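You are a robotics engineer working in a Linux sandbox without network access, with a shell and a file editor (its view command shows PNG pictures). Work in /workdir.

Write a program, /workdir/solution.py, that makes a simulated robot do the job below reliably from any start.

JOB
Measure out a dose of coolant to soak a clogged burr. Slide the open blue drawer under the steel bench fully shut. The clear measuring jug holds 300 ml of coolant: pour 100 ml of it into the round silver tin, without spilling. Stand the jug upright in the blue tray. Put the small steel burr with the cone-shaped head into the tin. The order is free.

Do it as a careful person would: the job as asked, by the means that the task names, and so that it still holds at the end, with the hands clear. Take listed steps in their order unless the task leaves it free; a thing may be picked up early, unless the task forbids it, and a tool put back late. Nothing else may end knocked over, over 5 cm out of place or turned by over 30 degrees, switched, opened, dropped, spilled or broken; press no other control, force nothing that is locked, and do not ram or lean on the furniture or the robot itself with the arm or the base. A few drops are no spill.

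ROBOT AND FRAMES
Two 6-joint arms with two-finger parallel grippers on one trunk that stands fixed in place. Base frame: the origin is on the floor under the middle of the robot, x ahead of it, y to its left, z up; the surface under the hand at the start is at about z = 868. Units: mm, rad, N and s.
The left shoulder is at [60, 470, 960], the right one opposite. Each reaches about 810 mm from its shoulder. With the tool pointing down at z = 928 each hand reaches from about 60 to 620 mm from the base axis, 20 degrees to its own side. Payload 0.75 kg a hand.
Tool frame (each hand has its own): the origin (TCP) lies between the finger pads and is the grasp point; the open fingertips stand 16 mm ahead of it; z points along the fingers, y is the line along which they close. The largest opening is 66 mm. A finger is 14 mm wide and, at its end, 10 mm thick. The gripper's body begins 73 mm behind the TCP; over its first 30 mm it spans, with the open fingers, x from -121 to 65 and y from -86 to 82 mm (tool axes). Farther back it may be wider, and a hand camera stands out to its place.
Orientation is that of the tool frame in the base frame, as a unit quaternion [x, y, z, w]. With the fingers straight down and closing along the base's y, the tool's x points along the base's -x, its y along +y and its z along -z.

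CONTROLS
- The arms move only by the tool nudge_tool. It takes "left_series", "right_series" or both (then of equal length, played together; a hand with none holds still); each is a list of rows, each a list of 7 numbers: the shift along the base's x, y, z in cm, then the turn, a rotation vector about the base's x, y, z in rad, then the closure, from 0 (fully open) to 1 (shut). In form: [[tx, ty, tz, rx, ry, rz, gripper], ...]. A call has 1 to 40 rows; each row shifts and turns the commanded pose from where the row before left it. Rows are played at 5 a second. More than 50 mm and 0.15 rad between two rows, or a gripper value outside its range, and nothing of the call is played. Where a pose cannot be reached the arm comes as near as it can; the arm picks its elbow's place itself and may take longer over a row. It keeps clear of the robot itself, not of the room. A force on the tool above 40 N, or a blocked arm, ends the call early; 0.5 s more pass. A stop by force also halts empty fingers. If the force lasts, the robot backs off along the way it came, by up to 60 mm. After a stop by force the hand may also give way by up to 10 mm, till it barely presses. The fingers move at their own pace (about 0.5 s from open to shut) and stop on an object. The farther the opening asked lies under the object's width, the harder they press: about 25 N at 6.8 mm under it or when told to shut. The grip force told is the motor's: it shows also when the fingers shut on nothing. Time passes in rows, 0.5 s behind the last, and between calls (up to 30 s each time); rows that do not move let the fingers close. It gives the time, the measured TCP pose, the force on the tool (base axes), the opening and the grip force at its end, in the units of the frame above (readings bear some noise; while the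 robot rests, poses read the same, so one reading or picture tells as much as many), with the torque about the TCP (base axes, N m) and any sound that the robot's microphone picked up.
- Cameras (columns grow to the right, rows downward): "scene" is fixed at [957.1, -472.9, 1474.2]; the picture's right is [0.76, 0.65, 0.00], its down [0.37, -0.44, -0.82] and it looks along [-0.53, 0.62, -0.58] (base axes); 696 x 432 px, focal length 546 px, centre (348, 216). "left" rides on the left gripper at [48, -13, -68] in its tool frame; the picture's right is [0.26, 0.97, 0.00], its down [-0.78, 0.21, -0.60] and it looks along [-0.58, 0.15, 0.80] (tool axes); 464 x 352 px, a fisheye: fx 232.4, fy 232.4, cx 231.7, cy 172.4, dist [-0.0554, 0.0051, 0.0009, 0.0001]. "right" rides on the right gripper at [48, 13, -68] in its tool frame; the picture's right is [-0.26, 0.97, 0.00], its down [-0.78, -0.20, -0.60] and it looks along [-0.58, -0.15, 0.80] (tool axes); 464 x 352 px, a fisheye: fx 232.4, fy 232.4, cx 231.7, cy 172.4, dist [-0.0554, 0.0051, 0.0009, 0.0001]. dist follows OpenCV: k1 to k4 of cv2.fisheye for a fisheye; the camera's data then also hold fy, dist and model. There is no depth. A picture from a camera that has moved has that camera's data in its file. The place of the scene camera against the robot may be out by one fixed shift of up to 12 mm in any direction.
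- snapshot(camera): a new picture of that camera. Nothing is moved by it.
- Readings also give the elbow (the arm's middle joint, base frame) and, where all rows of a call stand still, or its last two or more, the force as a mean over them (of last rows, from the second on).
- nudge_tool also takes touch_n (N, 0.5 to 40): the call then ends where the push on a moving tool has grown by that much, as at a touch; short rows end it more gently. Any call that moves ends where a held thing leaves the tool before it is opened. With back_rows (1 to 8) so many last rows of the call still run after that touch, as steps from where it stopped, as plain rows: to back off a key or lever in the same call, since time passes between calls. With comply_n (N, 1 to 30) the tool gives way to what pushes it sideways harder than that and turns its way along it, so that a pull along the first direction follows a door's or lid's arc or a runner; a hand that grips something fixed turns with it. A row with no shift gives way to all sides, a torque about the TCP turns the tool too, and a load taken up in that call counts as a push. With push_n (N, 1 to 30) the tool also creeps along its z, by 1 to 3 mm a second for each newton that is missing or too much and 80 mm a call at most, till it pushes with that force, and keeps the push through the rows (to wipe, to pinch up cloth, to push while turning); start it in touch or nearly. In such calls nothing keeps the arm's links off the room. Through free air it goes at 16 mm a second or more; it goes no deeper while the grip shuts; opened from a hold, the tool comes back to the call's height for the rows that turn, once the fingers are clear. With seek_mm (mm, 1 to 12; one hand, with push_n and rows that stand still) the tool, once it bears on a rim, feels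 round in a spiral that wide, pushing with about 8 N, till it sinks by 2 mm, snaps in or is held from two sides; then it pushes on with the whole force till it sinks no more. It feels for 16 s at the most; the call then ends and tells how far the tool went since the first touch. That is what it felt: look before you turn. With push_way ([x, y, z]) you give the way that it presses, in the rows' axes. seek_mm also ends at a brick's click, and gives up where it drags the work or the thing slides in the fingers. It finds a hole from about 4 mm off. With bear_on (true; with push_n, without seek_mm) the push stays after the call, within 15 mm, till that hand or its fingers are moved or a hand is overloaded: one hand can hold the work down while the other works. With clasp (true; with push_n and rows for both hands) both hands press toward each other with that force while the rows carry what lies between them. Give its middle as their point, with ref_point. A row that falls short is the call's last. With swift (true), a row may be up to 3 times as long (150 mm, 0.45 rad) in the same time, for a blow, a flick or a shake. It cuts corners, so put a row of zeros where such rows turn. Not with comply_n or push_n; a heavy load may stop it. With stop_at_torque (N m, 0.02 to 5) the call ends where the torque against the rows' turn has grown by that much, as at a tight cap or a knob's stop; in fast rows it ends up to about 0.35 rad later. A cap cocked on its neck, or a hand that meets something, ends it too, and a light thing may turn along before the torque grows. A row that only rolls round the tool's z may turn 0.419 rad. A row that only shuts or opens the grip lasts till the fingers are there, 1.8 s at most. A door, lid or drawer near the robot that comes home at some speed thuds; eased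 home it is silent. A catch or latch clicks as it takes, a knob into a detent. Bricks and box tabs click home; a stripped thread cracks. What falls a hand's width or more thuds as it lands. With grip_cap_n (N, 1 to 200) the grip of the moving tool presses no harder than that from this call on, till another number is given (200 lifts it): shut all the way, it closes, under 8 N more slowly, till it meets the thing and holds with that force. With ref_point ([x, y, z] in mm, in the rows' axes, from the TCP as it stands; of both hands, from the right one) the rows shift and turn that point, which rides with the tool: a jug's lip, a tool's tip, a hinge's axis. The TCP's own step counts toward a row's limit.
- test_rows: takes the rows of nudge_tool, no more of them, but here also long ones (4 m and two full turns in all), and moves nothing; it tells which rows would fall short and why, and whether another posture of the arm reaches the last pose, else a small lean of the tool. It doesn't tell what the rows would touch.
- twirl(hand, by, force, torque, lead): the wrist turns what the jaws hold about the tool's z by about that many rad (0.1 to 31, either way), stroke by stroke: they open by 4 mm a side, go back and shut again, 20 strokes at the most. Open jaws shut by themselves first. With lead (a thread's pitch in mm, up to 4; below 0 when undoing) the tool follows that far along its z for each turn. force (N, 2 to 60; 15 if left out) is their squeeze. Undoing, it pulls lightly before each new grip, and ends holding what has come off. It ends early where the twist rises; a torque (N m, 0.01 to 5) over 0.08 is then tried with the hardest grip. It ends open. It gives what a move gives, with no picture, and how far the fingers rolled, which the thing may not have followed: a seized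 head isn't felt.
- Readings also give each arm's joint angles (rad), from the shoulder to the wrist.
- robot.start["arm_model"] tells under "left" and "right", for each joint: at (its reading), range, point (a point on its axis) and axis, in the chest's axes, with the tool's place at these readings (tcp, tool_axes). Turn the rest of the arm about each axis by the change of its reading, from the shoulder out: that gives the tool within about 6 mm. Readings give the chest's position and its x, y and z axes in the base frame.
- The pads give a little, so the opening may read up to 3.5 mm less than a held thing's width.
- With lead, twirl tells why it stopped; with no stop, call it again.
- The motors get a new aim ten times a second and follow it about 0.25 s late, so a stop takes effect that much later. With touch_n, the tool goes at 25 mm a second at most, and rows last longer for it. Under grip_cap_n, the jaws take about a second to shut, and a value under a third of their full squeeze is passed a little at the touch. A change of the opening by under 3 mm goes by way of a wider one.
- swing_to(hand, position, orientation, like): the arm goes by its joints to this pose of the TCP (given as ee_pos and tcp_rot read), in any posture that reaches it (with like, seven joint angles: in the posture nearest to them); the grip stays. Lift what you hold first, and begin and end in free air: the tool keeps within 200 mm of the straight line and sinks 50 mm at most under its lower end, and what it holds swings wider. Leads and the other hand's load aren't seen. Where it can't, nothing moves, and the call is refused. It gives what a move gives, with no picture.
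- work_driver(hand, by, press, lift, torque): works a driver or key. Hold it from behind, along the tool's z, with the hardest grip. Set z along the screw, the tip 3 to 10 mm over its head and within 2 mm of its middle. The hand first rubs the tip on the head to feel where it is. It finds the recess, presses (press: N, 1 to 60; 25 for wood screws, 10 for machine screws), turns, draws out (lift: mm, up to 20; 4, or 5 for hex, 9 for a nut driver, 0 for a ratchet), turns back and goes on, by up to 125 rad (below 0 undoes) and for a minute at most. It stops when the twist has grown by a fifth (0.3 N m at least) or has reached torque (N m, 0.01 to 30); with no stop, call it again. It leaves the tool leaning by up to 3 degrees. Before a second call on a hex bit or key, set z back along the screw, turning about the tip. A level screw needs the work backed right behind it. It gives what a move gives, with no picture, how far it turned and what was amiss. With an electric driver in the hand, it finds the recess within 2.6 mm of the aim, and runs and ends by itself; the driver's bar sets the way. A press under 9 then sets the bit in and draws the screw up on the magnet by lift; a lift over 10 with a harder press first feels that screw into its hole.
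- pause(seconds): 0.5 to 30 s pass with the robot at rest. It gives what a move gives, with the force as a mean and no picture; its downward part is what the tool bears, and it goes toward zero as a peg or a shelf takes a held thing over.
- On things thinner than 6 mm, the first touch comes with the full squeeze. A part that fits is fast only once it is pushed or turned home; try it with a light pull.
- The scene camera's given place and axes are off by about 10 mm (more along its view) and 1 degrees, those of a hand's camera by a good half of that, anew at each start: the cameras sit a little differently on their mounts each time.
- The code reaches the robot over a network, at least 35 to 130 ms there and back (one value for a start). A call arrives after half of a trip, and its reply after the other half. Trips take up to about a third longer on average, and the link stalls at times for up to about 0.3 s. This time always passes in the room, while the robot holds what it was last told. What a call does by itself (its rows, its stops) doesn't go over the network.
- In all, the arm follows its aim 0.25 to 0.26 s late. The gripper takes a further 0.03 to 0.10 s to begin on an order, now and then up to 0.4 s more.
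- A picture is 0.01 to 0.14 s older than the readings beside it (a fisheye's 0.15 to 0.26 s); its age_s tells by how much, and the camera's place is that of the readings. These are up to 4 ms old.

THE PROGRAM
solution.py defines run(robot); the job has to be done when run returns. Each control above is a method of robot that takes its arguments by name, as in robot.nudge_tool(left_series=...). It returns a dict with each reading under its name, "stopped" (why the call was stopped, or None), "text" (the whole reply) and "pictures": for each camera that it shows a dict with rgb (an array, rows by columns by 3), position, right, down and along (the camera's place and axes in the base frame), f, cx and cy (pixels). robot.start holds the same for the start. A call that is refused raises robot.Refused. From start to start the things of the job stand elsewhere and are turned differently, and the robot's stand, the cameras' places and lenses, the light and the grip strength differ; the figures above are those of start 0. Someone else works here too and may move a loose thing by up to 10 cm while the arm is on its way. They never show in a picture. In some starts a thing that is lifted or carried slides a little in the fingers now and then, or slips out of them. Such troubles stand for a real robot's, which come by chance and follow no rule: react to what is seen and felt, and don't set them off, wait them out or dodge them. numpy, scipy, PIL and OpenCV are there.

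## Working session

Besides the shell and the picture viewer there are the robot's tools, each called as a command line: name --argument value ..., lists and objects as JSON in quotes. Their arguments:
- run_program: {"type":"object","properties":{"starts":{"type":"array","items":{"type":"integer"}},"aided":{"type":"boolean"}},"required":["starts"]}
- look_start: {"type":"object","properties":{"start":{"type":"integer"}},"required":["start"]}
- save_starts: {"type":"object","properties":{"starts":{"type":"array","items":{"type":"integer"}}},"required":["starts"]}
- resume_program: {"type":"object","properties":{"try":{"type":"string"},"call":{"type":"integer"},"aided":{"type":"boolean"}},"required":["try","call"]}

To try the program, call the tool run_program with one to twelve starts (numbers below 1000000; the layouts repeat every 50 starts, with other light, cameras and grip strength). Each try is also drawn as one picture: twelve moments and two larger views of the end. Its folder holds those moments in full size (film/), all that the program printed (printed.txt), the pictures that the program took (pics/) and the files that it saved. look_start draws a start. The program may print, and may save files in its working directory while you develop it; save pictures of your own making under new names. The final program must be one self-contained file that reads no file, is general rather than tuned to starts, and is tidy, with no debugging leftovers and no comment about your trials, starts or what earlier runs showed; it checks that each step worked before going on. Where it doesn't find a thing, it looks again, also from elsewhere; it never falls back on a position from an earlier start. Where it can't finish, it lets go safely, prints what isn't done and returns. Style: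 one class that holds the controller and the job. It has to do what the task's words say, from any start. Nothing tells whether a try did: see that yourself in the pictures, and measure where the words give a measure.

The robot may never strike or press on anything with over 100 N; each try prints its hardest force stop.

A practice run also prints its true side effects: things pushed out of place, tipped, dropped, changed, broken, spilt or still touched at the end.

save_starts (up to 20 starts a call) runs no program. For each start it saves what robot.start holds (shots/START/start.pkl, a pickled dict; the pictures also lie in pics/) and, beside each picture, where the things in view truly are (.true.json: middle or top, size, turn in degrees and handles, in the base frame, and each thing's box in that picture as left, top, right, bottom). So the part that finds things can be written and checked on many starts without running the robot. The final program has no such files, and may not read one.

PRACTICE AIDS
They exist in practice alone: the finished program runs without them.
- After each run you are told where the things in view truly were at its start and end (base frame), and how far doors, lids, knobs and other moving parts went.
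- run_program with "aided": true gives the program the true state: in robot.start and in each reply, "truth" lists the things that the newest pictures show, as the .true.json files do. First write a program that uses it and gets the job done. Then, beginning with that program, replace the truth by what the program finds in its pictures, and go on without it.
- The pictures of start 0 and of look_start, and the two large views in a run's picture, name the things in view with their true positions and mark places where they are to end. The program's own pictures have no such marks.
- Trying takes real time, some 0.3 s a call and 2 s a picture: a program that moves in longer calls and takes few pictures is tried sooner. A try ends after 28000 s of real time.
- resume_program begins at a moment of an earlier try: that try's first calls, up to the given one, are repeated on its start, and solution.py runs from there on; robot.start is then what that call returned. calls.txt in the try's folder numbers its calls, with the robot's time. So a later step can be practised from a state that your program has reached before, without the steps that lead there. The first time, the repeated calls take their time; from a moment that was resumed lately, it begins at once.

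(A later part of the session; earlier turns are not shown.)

```bash
cd /workdir; cat src/a_base.py src/b_shapes.py
```

```text
"""Shut the drawer, put the burr into the tin, pour 100 ml of coolant, stand the jug in the tray."""
from collections import namedtuple
from itertools import groupby, islice, product

import cv2
import numpy as np
from scipy.spatial.distance import cdist
from scipy.spatial.transform import Rotation

rad = np.radians
UP = np.array([0.0, 0.0, 1.0])
HANDS = ("left", "right")
OTHER = {"left": "right", "right": "left"}
BENCH = 880.0
DRAWER_TOP = 835
TIN_BORE, TIN_DEPTH = 41.5, 47.7
TRAY_FLOOR = 4.0
FULL, DOSE = 300.0, 100.0
CARRY = 60.0                # how high the jug is carried
JUG_WEIGHT = 4.0            # in N, full
PLATE = (175.0, 835.0)      # front edge and top of the plate that the arms stand on


# ---------------------------------------------------------------- rotations

def turn(vector):
    return cv2.Rodrigues(np.asarray(vector, float))[0]


def turn_of(matrix):
    return Rotation.from_matrix(matrix).as_rotvec()


def about_y(a):
    c, s = np.cos(a), np.sin(a)
    return np.array([[c, 0, s], [0, 1, 0], [-s, 0, c]])


def about_z(a):
    c, s = np.cos(a), np.sin(a)
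    return np.array([[c, -s, 0], [s, c, 0], [0, 0, 1]])


def heading(a):
    return np.array([np.cos(a), np.sin(a), 0.0])


def bearing(v):
    return np.arctan2(v[1], v[0])


def wrap(a):
    return (a + np.pi) % (2 * np.pi) - np.pi


def unit(v):
    return v / (np.linalg.norm(v, axis=-1, keepdims=True) + 1e-9)


def tool_axes(azimuth, lean, roll=0.0):
    """Tool frame whose fingers lean from straight down toward an azimuth."""
    return about_z(azimuth) @ about_y(np.pi - lean) @ about_z(roll)


def compose(a, b):
    """The pose b, given in the frame of the pose a, in the base frame. A pose is (position, axes)."""
    return a[0] + a[1] @ b[0], a[1] @ b[1]


def invert(a):
    return -a[0] @ a[1], a[1].T


def shifted(pose, by):
    return pose[0] + by, pose[1]


def blend(a, b, t):
    """The pose at the share t of the way between two poses."""
    return a[0] + (b[0] - a[0]) * t, turn(turn_of(b[1] @ a[1].T) * t) @ a[1]


# ---------------------------------------------------------------- the arms

SHOULDER = {"left": np.array([60.0, 470.0, 960.0]), "right": np.array([60.0, -470.0, 960.0])}
SENSE = {"left": -1, "right": 1}
UPPER_ARM = np.array([59.6, 0.0, 300.0])
FOREARM, HAND = 300.0, 199.8
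LOW = rad([-80, -70, 24, -150, 9, -170])        # the working range, inside the joints' own
HIGH = rad([110, 66, 150, 150, 122, 170])
STRETCHED = rad(56)         # the elbow, below which a loaded arm has to move with care
OFFSET_SPREAD = rad([1.3, 1.3, 1.5, 2.5, 1.8, 2.5])
TILT_NOISE = {"tin": rad(2.5), "jug": rad(1.5)}
SLOT = {"left": slice(0, 6), "right": slice(6, 12), "tin": slice(12, 14), "jug": slice(14, 16)}


def chain(hand, q):
    """Joint axes, a point on each of them, and the tool's pose."""
    s = SENSE[hand]
    waist = about_z(s * q[0])
    upper = waist @ about_y(q[1])
    fore = upper @ about_y(q[2])
    rolled = fore @ about_z(s * q[3])
    axes = rolled @ about_y(q[4]) @ about_z(s * q[5])
    elbow = SHOULDER[hand] + upper @ UPPER_ARM
    wrist = elbow + FOREARM * fore[:, 2]
    lines = np.array([s * UP, waist[:, 1], waist[:, 1], s * fore[:, 2], rolled[:, 1], s * axes[:, 2]])
    points = np.array([SHOULDER[hand], SHOULDER[hand], elbow, wrist, wrist, wrist])
    return lines, points, (wrist + HAND * axes[:, 2], axes)


def forward(hand, q):
    return chain(hand, q)[2]


def inverse(hand, pose):
    """Joint angles for a pose, with the elbow up and the wrist bent down; None if there are none."""
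    position, axes = pose
    s = SENSE[hand]
    w = position - HAND * axes[:, 2] - SHOULDER[hand]
    upper, kink = np.linalg.norm(UPPER_ARM), np.arctan2(UPPER_ARM[0], UPPER_ARM[2])
    cosine = (w @ w - upper ** 2 - FOREARM ** 2) / (2 * upper * FOREARM)
    if abs(cosine) > 1:
        return None
    bend, waist = np.arccos(cosine), bearing(w)
    lift = (np.arctan2(np.hypot(w[0], w[1]), w[2]) - kink
            - np.arctan2(FOREARM * np.sin(bend), upper + FOREARM * cosine))
    m = (about_z(waist) @ about_y(lift + bend + kink)).T @ axes
    q = np.array([s * waist, lift, bend + kink, s * np.arctan2(m[1, 2], m[0, 2]),
                  np.arccos(np.clip(m[2, 2], -1, 1)), s * np.arctan2(m[2, 1], -m[2, 0])])
    return q if leeway(q) > 0 else None


def leeway(q):
    """The least angle that any joint has left, a stretched elbow's counting less; -1 for a pose out of reach."""
    if q is None:
        return -1.0
    elbow = np.interp(q[2], [LOW[2], STRETCHED, rad(80), HIGH[2]], [0, 0.08, 0.3, 1.5])
    return min(elbow, *(q - LOW), *(HIGH - q))


def hoisted(hand, q, height):
    """Joint angles with the tool about so much higher and turned as before, shoulder and elbow both lifting it."""
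    if q is None:
        return None
    _, points, tool = chain(hand, q)
    lift = np.array([0, 1, 0.4, 0, 0, 0]) * height / (np.linalg.norm(points[3] - points[0]) + 110)
    return inverse(hand, shifted(tool, chain(hand, q - lift)[1][3] - points[3]))


def stairs(path, stretched):
    """A path on which a stretched arm's shoulder and elbow lift together and then lower together, step by step.

    Sliding against each other there, their friction would read as a force that stops the arm.
    """
    def jams(k):
        return min(path[k - 1][2], path[k][2]) < stretched and np.prod((path[k] - path[k - 1])[1:3]) <= 0

    steps = [path[0]]
    for jammed, run in groupby(range(1, len(path)), jams):
        run = np.array([steps[-1], *(path[k] for k in run)])
        size = np.max(np.abs(run[-1] - run[0])[1:3] / rad([5, 9]))
        if not jammed or size < 0.3:
            steps += list(run[1:])
            continue
        for share in np.linspace(0, len(run) - 1, int(size) + 2)[1:]:
            end = np.array([np.interp(share, np.arange(len(run)), column) for column in run.T])
            top = (steps[-1] + end) / 2
            top[1:3] = np.minimum(steps[-1], end)[1:3] - rad([0.8, 1.8])
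            steps += [top, end]
    return steps


def trace(hand, poses, q):
    """Joint angles along closely spaced poses, or None where the arm cannot follow them smoothly."""
    path = []
    for pose in poses:
        before, q = q, inverse(hand, pose)
        if q is None or np.abs(q - before).max() > 0.7:
            return None
        path.append(q)
    return path


def joint_line(a, b):
    return list(np.linspace(a, b, int(np.abs(b - a).max() / 0.08) + 2)[1:])


def straight(a, b, step=20.0, twist=0.12):
    count = int(max(np.linalg.norm(b[0] - a[0]) / step, np.linalg.norm(turn_of(b[1] @ a[1].T)) / twist)) + 1
    return [blend(a, b, k / count) for k in range(1, count + 1)]


# ---------------------------------------------------------------- room to move, reckoned with balls (x, y, z, radius)

FINGER = np.array([[3, 2, 12, 4], [3, 5, 2, 7], [3, 8, -12, 11], [3, 11, -30, 16], [15, 13, -54, 16], [-9, 13, -54, 16]])
GRIPPER = np.array([*([3, y, -94, 32] for y in (-62, -31, 0, 31, 62)), [56, 0, -80, 22], [-85, 0, -118, 42],
                    [0, 0, -140, 45], [0, 0, -185, 45]])
JUG_BALLS = np.array([[0, 0, 40, 52], [0, 0, 100, 60], [-60, 0, 135, 14], [94, 0, 30, 12],
                      *([38 * np.cos(a), 38 * np.sin(a), 11, 11] for a in np.arange(8) * np.pi / 4)])


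def placed(balls, pose):
    return np.column_stack([pose[0] + balls[:, :3] @ pose[1].T, balls[:, 3]])


def arm_balls(hand, q, opening):
    _, points, tool = chain(hand, q)
    finger = FINGER + [0, opening / 2, 0, 0]
    links = np.vstack([np.linspace(points[0], points[2], 5)[2:], np.linspace(points[2], points[3], 6)[1:]])
    return np.vstack([placed(np.vstack([finger, finger * [1, -1, 1, 1], GRIPPER]), tool),
                      np.column_stack([links, np.full(len(links), 45)])])


def gap(balls, *beyond):
    """The least gap between balls and a solid, from how far their middles lie beyond its faces."""
    beyond = np.array(beyond)
    return (np.linalg.norm(np.maximum(beyond, 0), axis=0) + np.minimum(beyond.max(axis=0), 0) - balls[:, 3]).min()


def gap_to(balls, name, pose):
    x, y, z = ((balls[:, :3] - pose[0]) @ pose[1]).T
    if name == "tin":
        return gap(balls, np.hypot(x, y) - 45, z - 50)
    if name == "tray":
        return gap(balls, np.abs(x) - 200, np.abs(y) - 125, z - 40)
    if name == "jug":
        return min(gap(balls, np.hypot(x, y) - 48 - 0.085 * z, z - 145), gap(balls, np.abs(x - 13) - 87, np.abs(y) - 12, z - 145))
    return gap(balls, -x, z)
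```

```bash
cd /workdir; cat src/f_grips.py src/m_motion.py
```

```text
# ---------------------------------------------------------------- ways to hold the jug, whose handle lies along its +x

Grip = namedtuple("Grip", "tool held at_handle opening widths")


def handle_grip(lean):
    """The fingers pinch the handle, and in shutting brace their tips against the wall."""
    axes = tool_axes(np.pi, rad(lean))
    tool = np.array([48, 0, 55]) - 16 * axes[:, 2], axes
    return Grip(tool, invert(shifted(tool, [8, 0, 0])), True, 66, (15, 30))


def rim_grips(lean, depth, ahead):
    """One finger inside the wall and one outside, anywhere but at the handle or the spout."""
    grips = []
    for side in rad([*range(45, 146, 10), *range(-145, -44, 10)]):
        for way in (side + np.pi / 2, side - np.pi / 2):
            axes = tool_axes(way, rad(lean))
            tips = 55 * heading(side) + ahead * heading(way) + (145 - depth) * UP
            tool = tips - axes @ [3.5, 0, 16], axes
            if gap_to(placed(GRIPPER, tool), "jug", (np.zeros(3), np.eye(3))) > -6:
                grips.append(Grip(tool, invert(tool), False, 36, (0.5, 18)))
    return grips


HANDLE = handle_grip(50)
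GRIPS = [[HANDLE], rim_grips(45, 33, 26), [handle_grip(60), *rim_grips(55, 18, 26)],
         [handle_grip(68), *rim_grips(60, 12, 26)]]        # firmest first; the later ones reach farther


def before(tool):
    """Where the hand waits and looks before it takes the jug."""
    return shifted(tool, -80 * tool[1][:, 2])


def way_in(hand, grip, tool):
    """Joint angles on the way to a grip: along the fingers to the handle, but from above to the rim."""
    q = inverse(hand, tool)
    between = [inverse(hand, blend(before(tool), tool, 0.5))] if grip.at_handle else [hoisted(hand, q, 55), hoisted(hand, q, 24)]
    return [inverse(hand, before(tool)), *between, q]


def best_of(choices, least, lack):
    """Of (merit, choice) pairs, the choice of the highest merit; raises if none has more than the least."""
    merit, choice = max(choices, key=lambda pair: pair[0], default=(least, None))
    if merit <= least:
        raise RuntimeError(lack)
    return choice


def pouring(tin, way, roll, tilt):
    """The jug's pose, tilted by so many degrees toward a way and rolled about its axis, with its lip over the tin."""
    axes = about_z(way + np.pi) @ about_y(-rad(tilt)) @ about_z(-roll)
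    early = max(60 - tilt, 0)
    lip = tin - (6 + 0.8 * early) * heading(way) + (88 + 3 * early) * UP
    return lip - axes @ [-68, -20 * roll, 144.5], axes


class Job:
    """The controller of the two arms and their cameras, and the steps of the job."""

    def __init__(self, robot):
        self.robot = robot
        self.state = dict(robot.start)
        self.offset = {h: np.zeros(6) for h in HANDS}       # how far the joints stand from their readings
        self.doubt = np.diag([*OFFSET_SPREAD, *OFFSET_SPREAD, *[300.0] * 4]) ** 2
        self.grip = dict.fromkeys(HANDS, 0.0)
        self.aim = {h: self.joints(h) for h in HANDS}       # where the joints are meant to be
        self.sent = {h: self.pose(h) for h in HANDS}        # the pose last commanded
        self.bias = {h: np.zeros(6) for h in HANDS}         # learnt remainder of the joints' lag
        self.way = {h: np.zeros(6) for h in HANDS}          # direction in which each joint last moved
        self.held = dict.fromkeys(HANDS)                    # pose of the jug in the tool frame
        self.grasp = dict.fromkeys(HANDS)                   # the grip by which it was taken
        self.weight = dict.fromkeys(HANDS, 0.0)             # what a hand bears of the jug, in N
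        self.mount = dict.fromkeys(HANDS)                   # error of a hand camera's given place
        self.camera = {h: compose(invert(self.pose(h)), (view["eye"], view["axes"].T))
                       for h in HANDS for view in [make_view(robot.start["pictures"][h])]}
        self.where = {"bench": (np.array([280.0, 0, BENCH]), np.eye(3))}
        self.turns = 0                                      # evidence for each turn of the jug
        self.scene_shift = np.zeros(3)                      # how far off the fixed camera sees the tray
        self.poured = 0.0
        self.peak = 56.0                                    # a tilt in degrees at which nothing runs yet

    # ------------------------------------------------------------ moving the soft arms

    def call(self, control, **arguments):
        reply = getattr(self.robot, control)(**arguments)
        self.state.update(reply)
        return reply

    def joints(self, hand):
        return np.delete(self.state[hand + "_joint angles"], 2) + self.offset[hand]

    def pose(self, hand):
        q = self.joints(hand)
        read = np.array(self.state[hand + "_ee_pos"], float), Rotation.from_quat(self.state[hand + "_tcp_rot"]).as_matrix()
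        return compose(forward(hand, q), compose(invert(forward(hand, q - self.offset[hand])), read))

    def width(self, hand):
        return self.state[hand + "_grip_width"]

    def lag(self, hand, q, way):
        """How far each joint's command has to lead, against its offset, its friction and the weight of a load."""
        lines, points, tool = chain(hand, q)
        reach = np.linalg.norm((points[3] - points[0])[:2]) / 500
        friction = rad([0.15, 0.25 + 0.9 * reach, 0.5, 0.3, 0.35, 0.1])
        sag = rad([0, -1.4 * reach, 0, 0, 0, 0])
        if self.held[hand] is not None:
            jug = compose(tool, self.held[hand])
            torque = np.sum(np.cross(jug[0] + 40 * jug[1][:, 2] - points, -self.weight[hand] * UP) * lines, axis=1)
            sag = sag - torque / 1000 / [100, 200, 130, 25, 30, 15]
            friction[1] += abs(torque[1]) / 1000 / 350
        return sag + friction * way - self.offset[hand]

    def play(self, hand, poses):
        """Send commanded poses as rows; tell why the arm did not get there, if it did not."""
        rows = []
        for pose in poses:
            for step in straight(self.sent[hand], pose, 45, 0.14):
                shift, twist = step[0] - self.sent[hand][0], turn_of(step[1] @ self.sent[hand][1].T)
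                rows.append([*(shift / 10).tolist(), *twist.tolist(), self.grip[hand]])
                self.sent[hand] = step
        for first in range(0, len(rows), 40):
            reply = self.call("nudge_tool", **{hand + "_series": rows[first:first + 40]})
            if reply["stopped"] or "out of reach" in reply["text"]:
                return reply["stopped"] or "out of reach"
        return None

    def follow(self, hand, path, speed=100.0, learn=True):
        """Lead the joints through a list of angles, at a speed of the tool in mm/s."""
        stretched = STRETCHED - (0 if self.weight[hand] else rad(8))
        knots = np.array(stairs([self.aim[hand], *path], stretched))
        poses = [forward(hand, q) for q in knots]
        length = np.cumsum([0] + [max(np.linalg.norm(b[0] - a[0]), 220 * np.abs(v - u).max(), 1e-3)
                                  for a, b, u, v in zip(poses, poses[1:], knots, knots[1:])])
        t = np.linspace(0, 1, int(length[-1] / (0.2 * speed) * 1.25) + 2)
        eased = length[-1] * (t - 0.1 * np.sin(2 * np.pi * t))
        dense = np.array([np.interp(eased, length, column) for column in knots.T]).T
        way, commands = self.way[hand], []
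        for last, q in zip([self.joints(hand), *dense[1:]], dense[1:]):
            way = np.clip(way + (q - last) / rad(0.2), -1, 1)
            if q[2] < stretched:
                way[1:3] = np.sign(way[1] + way[2] / 2)
            commands.append(forward(hand, q + self.bias[hand] + self.lag(hand, q, way)))
        stopped = self.play(hand, commands)
        self.aim[hand], self.way[hand] = knots[-1], way
        if stopped:
            self.resync(hand)
        elif learn:
            miss = np.clip(knots[-1] - self.joints(hand), -0.03, 0.03)
            if knots[-1][2] < stretched:
                miss[1:3] = miss[1] + miss[2] / 2, 0
            self.bias[hand] = self.bias[hand] + miss
        return stopped

    def reach(self, hand, goal, speed):
        """Go a short way by the joints, going on after the stops that mere friction brings on a stretched arm."""
        for _ in range(4):
            if not self.follow(hand, joint_line(self.aim[hand], goal), speed) or self.aim[hand][2] > STRETCHED:
                return

    def settle(self, hand, tolerance=2.0, rounds=4):
        """Work off what the joints still lack of their aim."""
        for _ in range(rounds if self.aim[hand][2] > STRETCHED - rad(8) else 0):
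            (position, axes), (wanted, wanted_axes) = self.pose(hand), forward(hand, self.aim[hand])
            if max(np.linalg.norm(position - wanted), 120 * np.linalg.norm(turn_of(axes @ wanted_axes.T))) < tolerance:
                return
            self.follow(hand, [self.aim[hand]])

    def resync(self, hand):
        """Put the robot's commanded pose in step with ours, where the arm now stands."""
        self.aim[hand], self.bias[hand], self.way[hand] = self.joints(hand), np.zeros(6), np.zeros(6)
        command = self.aim[hand] + self.lag(hand, self.aim[hand], self.way[hand])
        self.sent[hand] = position, axes = forward(hand, command)
        self.call("swing_to", hand=hand, position=position.tolist(),
                  orientation=Rotation.from_matrix(axes).as_quat().tolist(), like=np.insert(command, 2, 0).tolist())

    def move(self, hand, pose, speed=100.0, learn=True):
        """Move the tool along a straight line."""
        path = trace(hand, straight(forward(hand, self.aim[hand]), pose), self.aim[hand])
        if path is None:
            raise RuntimeError("a pose is out of the arm's reach")
        return self.follow(hand, path, speed, learn)

    def feel(self, hand, way, farthest, behind, speed):
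        """Go on by short steps till the tool stays so far behind its aim; tell whether it has met something so."""
        start, origin = forward(hand, self.aim[hand]), self.pose(hand)[0]
        for gone in range(4, farthest, 4):
            if self.move(hand, shifted(start, gone * way), speed, learn=False):
                return True
            if gone - (self.pose(hand)[0] - origin) @ way > behind:
                return True
        return False

    def ease_off(self, hand):
        """Take the place where the arm has come to rest as its aim, so that it presses no longer."""
        self.aim[hand], self.way[hand] = self.joints(hand), np.zeros(6)
        self.follow(hand, [self.aim[hand]], learn=False)

    def set_grip(self, hand, opening):
        self.grip[hand] = float(np.clip(1 - opening / 66, 0, 1))
        self.play(hand, [self.sent[hand]] * 2)

    # ------------------------------------------------------------ finding a free way

    def balls(self, hand, q, opening=None):
        balls = arm_balls(hand, q, self.width(hand) if opening is None else opening)
        if self.held[hand] is None:
            return balls
        return np.vstack([balls, placed(JUG_BALLS, compose(forward(hand, q), self.held[hand]))])

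    def room(self, balls, ignore=()):
        """The least gap between these balls and the things or the furniture."""
        return min(gap(balls, balls[:, 0] - PLATE[0], balls[:, 2] - PLATE[1]),
                   *(gap_to(balls, name, pose) for name, pose in self.where.items() if name not in ignore))

    def clearance(self, hand, q, ignore=(), opening=None, other=None):
        """The least gap that an arm and its load leave to the things, the furniture and the other arm."""
        balls = self.balls(hand, q, opening)
        if self.held[hand] is not None or self.held[OTHER[hand]] is not None:
            ignore = (*ignore, "jug")
        other = self.balls(OTHER[hand], self.aim[OTHER[hand]] if other is None else other)
        return min(self.room(balls, ignore), (cdist(balls[:, :3], other[:, :3]) - balls[:, 3:] - other[:, 3]).min() - 25)

    def route(self, hand, goal):
        """A free path of the joints to a goal, over the things if need be; None if there is none."""
        start, loaded = self.aim[hand], self.held[hand] is not None
        least = min(30, self.clearance(hand, start) - 4, self.clearance(hand, goal) - 4)

        def upright(q):
            return not loaded or compose(forward(hand, q), self.held[hand])[1][2, 2] > np.cos(rad(48))

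        def free(path, room):
            return path is not None and all(upright(q) and self.clearance(hand, q) > room for q in path)

        def raised(q, rise):
            (position, axes), outward = forward(hand, q), heading(SENSE[hand] * q[0])
            lifts = [hoisted(hand, q, rise), *(inverse(hand, (position + rise * way, axes))
                                               for way in (UP, UP - outward, UP / 2 - axes[:, 2]))]
            lifts.append(q - [0, rise / 500, 0, 0, 0, 0])
            return next((lift for lift in lifts if lift is not None and free(joint_line(q, lift), least)), q)

        for room, rise in product((42, least) if loaded else (least,), (0, 40, 90, 150, 220)):
            a, b = raised(start, rise), raised(goal, rise)
            level = trace(hand, straight(forward(hand, a), forward(hand, b)), a) if loaded else None
            for way in (level, joint_line(a, b)):
                if free(way, room):
                    return joint_line(start, a) + way + joint_line(b, goal)
        return None

    def travel(self, hand, goal):
        """Go to these joint angles through free air."""
        patience = 8
        while patience > 0 and goal is not None:
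            path = self.route(hand, goal)
            if path is None:
                break
            stopped = self.follow(hand, path, 200 if self.held[hand] is None else 90)
            self.check_hold(hand)
            if not stopped:
                return
            patience -= 1 if self.aim[hand][2] < STRETCHED else 3
        raise RuntimeError(f"the {hand} arm found no free way")

    def park(self, hand):
        self.travel(hand, inverse(hand, (SHOULDER[hand] + [250, SENSE[hand] * 20, 170], tool_axes(0, rad(20)))))
```

```bash
cd /workdir; cat src/n_looking.py src/o_drawer_burr.py
```

```text
    # ------------------------------------------------------------ looking

    def look(self, camera):
        return self.mend(camera, self.call("snapshot", camera=camera)["pictures"][camera])

    def mend(self, camera, picture):
        """The view in a picture; that of a hand is put right for its camera's place and has the fingers left out."""
        view = make_view(picture)
        if camera in HANDS:
            tool = self.pose(camera)
            self.place_camera(camera, view)
            if self.mount[camera] is None and self.width(camera) > 65:
                error, score = mount_error(view, tool)
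                self.mount[camera] = error if score > 0.75 else None
                self.place_camera(camera, view)
            cover_fingers(view, tool, self.width(camera))
        return view

    def place_camera(self, hand, view):
        eye, axes = compose(self.pose(hand), self.camera[hand])
        view.update(eye=eye if self.mount[hand] is None else eye + axes @ self.mount[hand], axes=axes.T)

    def note(self, hand, view, name, seen):
        """Weigh a sighting of a standing vessel against its place and the joints' offsets, as a Kalman filter does."""
        lines, points, _ = chain(hand, self.joints(hand))
        middle = seen[0] + 45 * seen[1][:, 2]
        miss = np.r_[middle - self.where[name][0] - 45 * UP, np.cross(UP, seen[1][:, 2])[:2]]
        slope = np.zeros((5, 16))
        slope[:, SLOT[hand]] = -np.vstack([np.cross(lines, middle - points).T, lines.T[:2]])
        slope[:2, SLOT[name]] = np.eye(2)
        noise = np.diag([2.5, 2.5, 2.5, *[TILT_NOISE[name]] * 2]) ** 2
        noise[:3, :3] += 0.015 ** 2 * np.outer(middle - view["eye"], middle - view["eye"])
        for moved in (False, True):
            if moved:
                self.forget(name)
            weight = np.linalg.inv(slope @ self.doubt @ slope.T + noise)
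            if miss @ weight @ miss < 22:
                break
        else:
            return False
        gain = self.doubt @ slope.T @ weight
        step, self.doubt = gain @ miss, self.doubt - gain @ slope @ self.doubt
        for h in HANDS:
            self.offset[h], self.aim[h] = self.offset[h] + step[SLOT[h]], self.aim[h] + step[SLOT[h]]
        for vessel in TILT_NOISE.keys() & self.where.keys():
            self.where[vessel] = shifted(self.where[vessel], [*step[SLOT[vessel]], 0])
        self.place_camera(hand, view)
        return True

    def forget(self, name):
        """A vessel may have moved: only what is seen from now on counts."""
        self.doubt[SLOT[name]] = self.doubt[:, SLOT[name]] = 0
        self.doubt[SLOT[name], SLOT[name]] = 100 ** 2 * np.eye(2)
        if name == "jug":
            self.turns = 0

    def lookout(self, hand, target, azimuth, elevation, distance, other=None):
        """Joint angles from which a hand's camera sees a point so, clear of its fingers; None if there are none."""
        along = np.cos(elevation) * heading(azimuth) - np.sin(elevation) * UP
        right = heading(azimuth - np.pi / 2)
        axes = np.column_stack([right, np.cross(along, right), along])
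        askance = turn([-0.25, 0, 0] if self.width(hand) > 50 else [-0.35, 0.45, 0])
        poses = (compose((target - distance * along, axes @ about_z(rad(roll)) @ askance), invert(self.camera[hand]))
                 for roll in range(0, 360, 20))
        choices = [q for q in (inverse(hand, pose) for pose in poses) if leeway(q) > 0.06]
        choices.sort(key=lambda q: np.abs(q - self.aim[hand]).sum() - 6 * min(leeway(q), 0.3))
        return next((q for q in choices if self.clearance(hand, q, other=other) > 30), None)

    def view_of(self, hand, target, aside, elevation, distance, other=None):
        """Bring a hand's camera to look at a point about so, and look; aside counts from the arm's own direction."""
        for farther in range(0, 400, 40):
            for share, lower in ((1, 0), (0.6, 0), (1, 0.15), (0.3, 0.15), (0, 0.3)):
                q = self.lookout(hand, target, bearing(target - SHOULDER[hand]) + share * rad(aside),
                                 max(rad(elevation) - lower, rad(34)), distance + farther, other)
                if q is not None and self.route(hand, q) is not None:
                    self.travel(hand, q)
                    return self.look(hand)
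        raise RuntimeError(f"the {hand} hand found no place to look from")

    def search(self, view, name, span):
        """A vessel's pose in a view, looked for around its known place or else all over the bench; None if it isn't there."""
        near, span = (self.where[name][0], span) if name in self.where else (np.array([560, -120, BENCH]), 330)
        seen, score = find_tin(view, near, span) if name == "tin" else find_jug(view, near, span, level_of(FULL - self.poured))
        return seen if score > GOOD_FIT[name] else None

    def spot(self, hand, view, name):
        """Learn what a hand's view tells of a vessel; tell whether it shows the vessel."""
        seen = self.search(view, name, 30) or self.search(view, name, 130)
        if seen is None:
            return False
        if name not in self.where:
            self.where[name] = np.array([*seen[0][:2], BENCH]), np.eye(3)
            self.forget(name)
        scores = turn_scores(view, seen) if name == "jug" else None
        if not self.note(hand, view, name, seen):
            return False
        if name == "jug":
            self.turns = self.turns + scores
            self.where[name] = self.where[name][0], about_z(TURNS[self.turns.argmax()])
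        return True

    def sure_of_turn(self):
        """Whether the evidence for the jug's best turn stands well above that for any other."""
        turns = self.turns + 0 * TURNS
        return turns.max() - turns[np.abs(wrap(TURNS - TURNS[turns.argmax()])) > 0.25].max() > 0.3

    def locate(self, hand, names, times=1):
        """Look from one side after the other until each of these vessels has been seen so often."""
        seen = dict.fromkeys(names, 0)
        for count, (aside, elevation) in enumerate(SIDES * 2):
            known = [self.where[name][0] for name in names if name in self.where]
            target = np.mean(known, axis=0) if len(known) == len(names) else np.array([520, 200 * np.sin(2 * count) - 120, BENCH])
            view = self.view_of(hand, target + 50 * UP, aside, elevation, 290 + 20 * count)
            for name in names:
                seen[name] += self.spot(hand, view, name)
                if count == len(SIDES) - 1 and not seen[name]:
                    self.where.pop(name, None)
            if min(seen.values()) >= times and ("jug" not in names or self.sure_of_turn()):
                return
        raise RuntimeError("could not make out the " + " and the ".join(names))

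    def tray_from_scene(self):
        """Where the fixed camera sees the tray, put right by what the hand's camera saw; None if it doesn't see it."""
        pose, score = find_tray([self.look("scene")])
        return shifted(pose, self.scene_shift) if score > 0.5 else None

    def locate_tray(self):
        views = []
        for aside, elevation in SIDES:
            target = self.where["tray"][0] if "tray" in self.where else np.array([560, 280, BENCH])
            views.append(self.view_of("left", target, aside / 2, elevation + 10, 420))
            pose, score = find_tray(views)
            if score > 0.5:
                self.where["tray"] = pose
            if score > 0.7 and len(views) > 1:
                afar = self.tray_from_scene()
                if afar is not None:
                    self.scene_shift = self.scene_shift + pose[0] - afar[0]
                return
        raise RuntimeError("could not make out the tray")

    def survey(self):
        """Find the vessels and the tray, and learn from them how each arm truly stands."""
        views = {camera: self.mend(camera, picture) for camera, picture in self.robot.start["pictures"].items()}
        for name in ("jug", "tin"):
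            seen = next(filter(None, (self.search(views[camera], name, 0) for camera in ("right", "scene", "left"))), None)
            if seen is not None:
                self.where[name] = np.array([*seen[0][:2], BENCH]), np.eye(3)
        tray, score = find_tray([views["scene"]])
        if score > 0.5:
            self.where["tray"] = tray
        for hand in HANDS:
            self.resync(hand)
        for hand in ("right", "left"):
            self.park(OTHER[hand])
            self.locate(hand, ("jug", "tin"), 3)
        self.locate_tray()

    # ------------------------------------------------------------ the drawer

    def see_drawer(self, near):
        """Look down past the bench's edge and note where that runs; give an open drawer's front, or None."""
        view = self.view_of("left", near, 0, 80, 330)
        front, share = find_drawer(view)
        if share < 0.25:
            return None
        edge, step = find_edge(view, front)
        if step > 0.05:
            self.where["bench"] = np.array([edge, 0, BENCH]), np.eye(3)
        return front

    def ways_to_push(self, front):
        """Poses, still to be shifted along x, that set the shut fingers against the drawer beside its handle."""
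        edge = self.where["bench"][0][0]
        for aside, lean, azimuth, roll in product((-150, 150), (30, 42, 54), (0, -20, 20), (0, 180)):
            axes = tool_axes(rad(azimuth), rad(lean), rad(roll))
            tool = np.array([0, front[1] + aside, DRAWER_TOP - 35]) - 16 * axes[:, 2], axes
            path = [inverse("left", shifted(tool, [x, 0, 0])) for x in (front[0] - 30, edge, edge + 50)]
            if min(map(leeway, path)) > 0.05:
                room = min(*(self.clearance("left", q, ["bench"], 0) for q in path[:2]),
                           self.room(self.balls("left", path[1], 0)[2 * len(FINGER):]))
                yield min(room, 25) + 20 * min(*map(leeway, path), 0.4) - abs(azimuth) / 10, tool

    def push_drawer(self, front, firmly):
        """Ease the drawer in; tell whether it has come to a stop."""
        hand, tool = "left", best_of(self.ways_to_push(front), 0, "the hand cannot get at the drawer")
        ready, nearly = (shifted(tool, [x, 0, 0]) for x in (front[0] - 35, self.where["bench"][0][0] - 20))
        self.set_grip(hand, 0)
        self.travel(hand, inverse(hand, shifted(ready, 110 * UP)))
        self.move(hand, ready, 80)
        self.settle(hand, 4)
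        self.move(hand, nearly, 20, learn=False)
        home = self.feel(hand, heading(0), 70, firmly, 5)
        self.move(hand, ready, 60, learn=False)
        self.move(hand, shifted(ready, 110 * UP))
        self.set_grip(hand, 66)
        return home

    def shut_drawer(self):
        looks = (self.see_drawer(np.array([x, y, DRAWER_TOP])) for x, y in product((330, 240), (180, 0, 380)))
        front = next((front for front in looks if front is not None), None)
        if front is None:
            raise RuntimeError("could not find the open drawer")
        for firmly in (6, 9, 12):
            closer = self.see_drawer(front)
            front = front if closer is None else closer
            if self.push_drawer(front, firmly) and self.see_drawer(front + [50, 0, 0]) is None:
                return
        raise RuntimeError("the drawer does not shut")

    # ------------------------------------------------------------ the burr

    def burr_in(self, view, near, span):
        """The burr's pose on the bench within the right hand's reach, if this view shows it."""
        edge, tin = self.where["bench"][0][0], self.where["tin"][0]

        def allowed(places):
            return ((places[..., 0] > edge) & (np.linalg.norm(places - SHOULDER["right"], axis=-1) < 720)
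                    & (np.linalg.norm(places - tin, axis=-1) > 45))

        pose, score = find_burr(view, near, span, allowed)
        return pose if score > 0.78 else None

    def locate_burr(self, near):
        """Search the bench from several sides, and make sure of what turns up from close by."""
        for count, (aside, elevation) in enumerate(SIDES * 2):
            target = near + 30 * count * heading(2.4 * count)
            burr = self.burr_in(self.view_of("right", target, aside, elevation + 15, 300), target, 220)
            if burr is not None:
                burr = self.burr_in(self.view_of("right", burr[0], 0, 75, 190), burr[0], 120)
            if burr is not None:
                return burr
        raise RuntimeError("could not find the burr")

    def burr_grip(self, burr):
        """The tool's pose with the fingertips on the bench astride the shank, leaning away from what stands near."""
        def choices():
            for along, sideways, roll in product((0, -20, 20, -40, 40), (0, -12, 12, -24, 24), (0, np.pi)):
                axes = burr[1] @ turn([rad(sideways), 0, 0]) @ tool_axes(0, rad(along), roll)
                tool = burr[0] - 7 * burr[1][:, 0] - axes @ [3.5, 0, 16], axes
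                path = [inverse("right", shifted(tool, by)) for by in (-10 * UP, 0 * UP, -90 * axes[:, 2])]
                if min(map(leeway, path)) > 0.05:
                    room = min(self.clearance("right", q, ["bench"], 24) for q in path[1:])
                    yield min(room, 10) + 10 * min(*map(leeway, path), 0.4) - abs(along) / 15 - abs(sideways) / 4, tool
        return best_of(choices(), -15, "the burr is out of reach")

    def holds_burr(self):
        return self.grip["right"] == 1 and 1.5 < self.width("right") < 14

    def take_burr(self, burr):
        """Pick the burr up; give where it lies in the tool frame, or None if the hand has not got it."""
        hand, tool = "right", self.burr_grip(burr)
        self.travel(hand, inverse(hand, shifted(tool, -90 * tool[1][:, 2])))
        self.settle(hand)
        burr = self.burr_in(self.look(hand), burr[0], 30)
        if burr is None:
            return None
        tool = self.burr_grip(burr)
        self.set_grip(hand, 24)
        self.travel(hand, inverse(hand, shifted(tool, -90 * tool[1][:, 2])))
        self.move(hand, shifted(tool, 35 * UP), 60)
        self.move(hand, shifted(tool, 12 * UP), 30)
        self.settle(hand, 2.5, 2)
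        self.feel(hand, -UP, 32, 4.5, 15)
        self.ease_off(hand)
        self.set_grip(hand, 0)
        self.move(hand, shifted(tool, 25 * UP), 40)
        self.move(hand, shifted(tool, -90 * tool[1][:, 2]), 60)
        return (burr[0] + 4 * UP - tool[0]) @ tool[1] if self.holds_burr() else None

    def ways_into_tin(self, burr):
        tin = self.where["tin"][0]
        for lean, roll in product((0, 10, 20, 30), range(0, 360, 30)):
            axes = tool_axes(bearing(tin - SHOULDER["right"]), rad(lean), rad(roll))
            tool = tin + (18 + lean / 2) * UP - axes @ (burr - [0, 0, lean / 2]), axes
            path = [inverse("right", shifted(tool, z * UP)) for z in (0, 65)]
            if min(map(leeway, path)) > 0.05:
                room = min(self.clearance("right", path[0], ["bench", "tin"], 16), 20)
                yield room + 20 * min(*map(leeway, path), 0.3) - lean - np.abs(path[0] - self.aim["right"]).sum(), tool

    def drop_burr(self, burr):
        """Lower the burr into the tin, where that now stands, and let it go just over the floor."""
        hand = "right"
        if not self.spot(hand, self.view_of(hand, self.where["tin"][0] + 50 * UP, 0, 65, 190), "tin"):
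            self.locate(hand, ("tin",))
        tool = best_of(self.ways_into_tin(burr), -50, "the tin is out of reach")
        self.travel(hand, inverse(hand, shifted(tool, 65 * UP)))
        self.settle(hand)
        self.look(hand)
        if self.holds_burr():
            self.move(hand, tool, 40)
            self.set_grip(hand, 16)
            self.move(hand, shifted(tool, 65 * UP), 60)

    def burr_lies_in_tin(self):
        for aside in (0, 50, -50):
            view = self.view_of("right", self.where["tin"][0], aside, 85, 200)
            self.spot("right", view, "tin")
            tin = self.where["tin"][0]
            if find_burr(view, tin, 40, lambda places: np.linalg.norm(places - tin, axis=-1) < 34)[1] > 0.65:
                return True
        return False

    def put_burr(self):
        self.park("left")
        near = np.array([self.where["bench"][0][0] + 130, self.where["tin"][0][1] - 80, BENCH])
        for _ in range(5):
            burr = self.locate_burr(near)
            taken, near = self.take_burr(burr), burr[0]
            if taken is not None:
                self.drop_burr(taken)
            self.set_grip("right", 66)
            if self.burr_lies_in_tin():
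                return
        raise RuntimeError("the burr could not be got into the tin")
```

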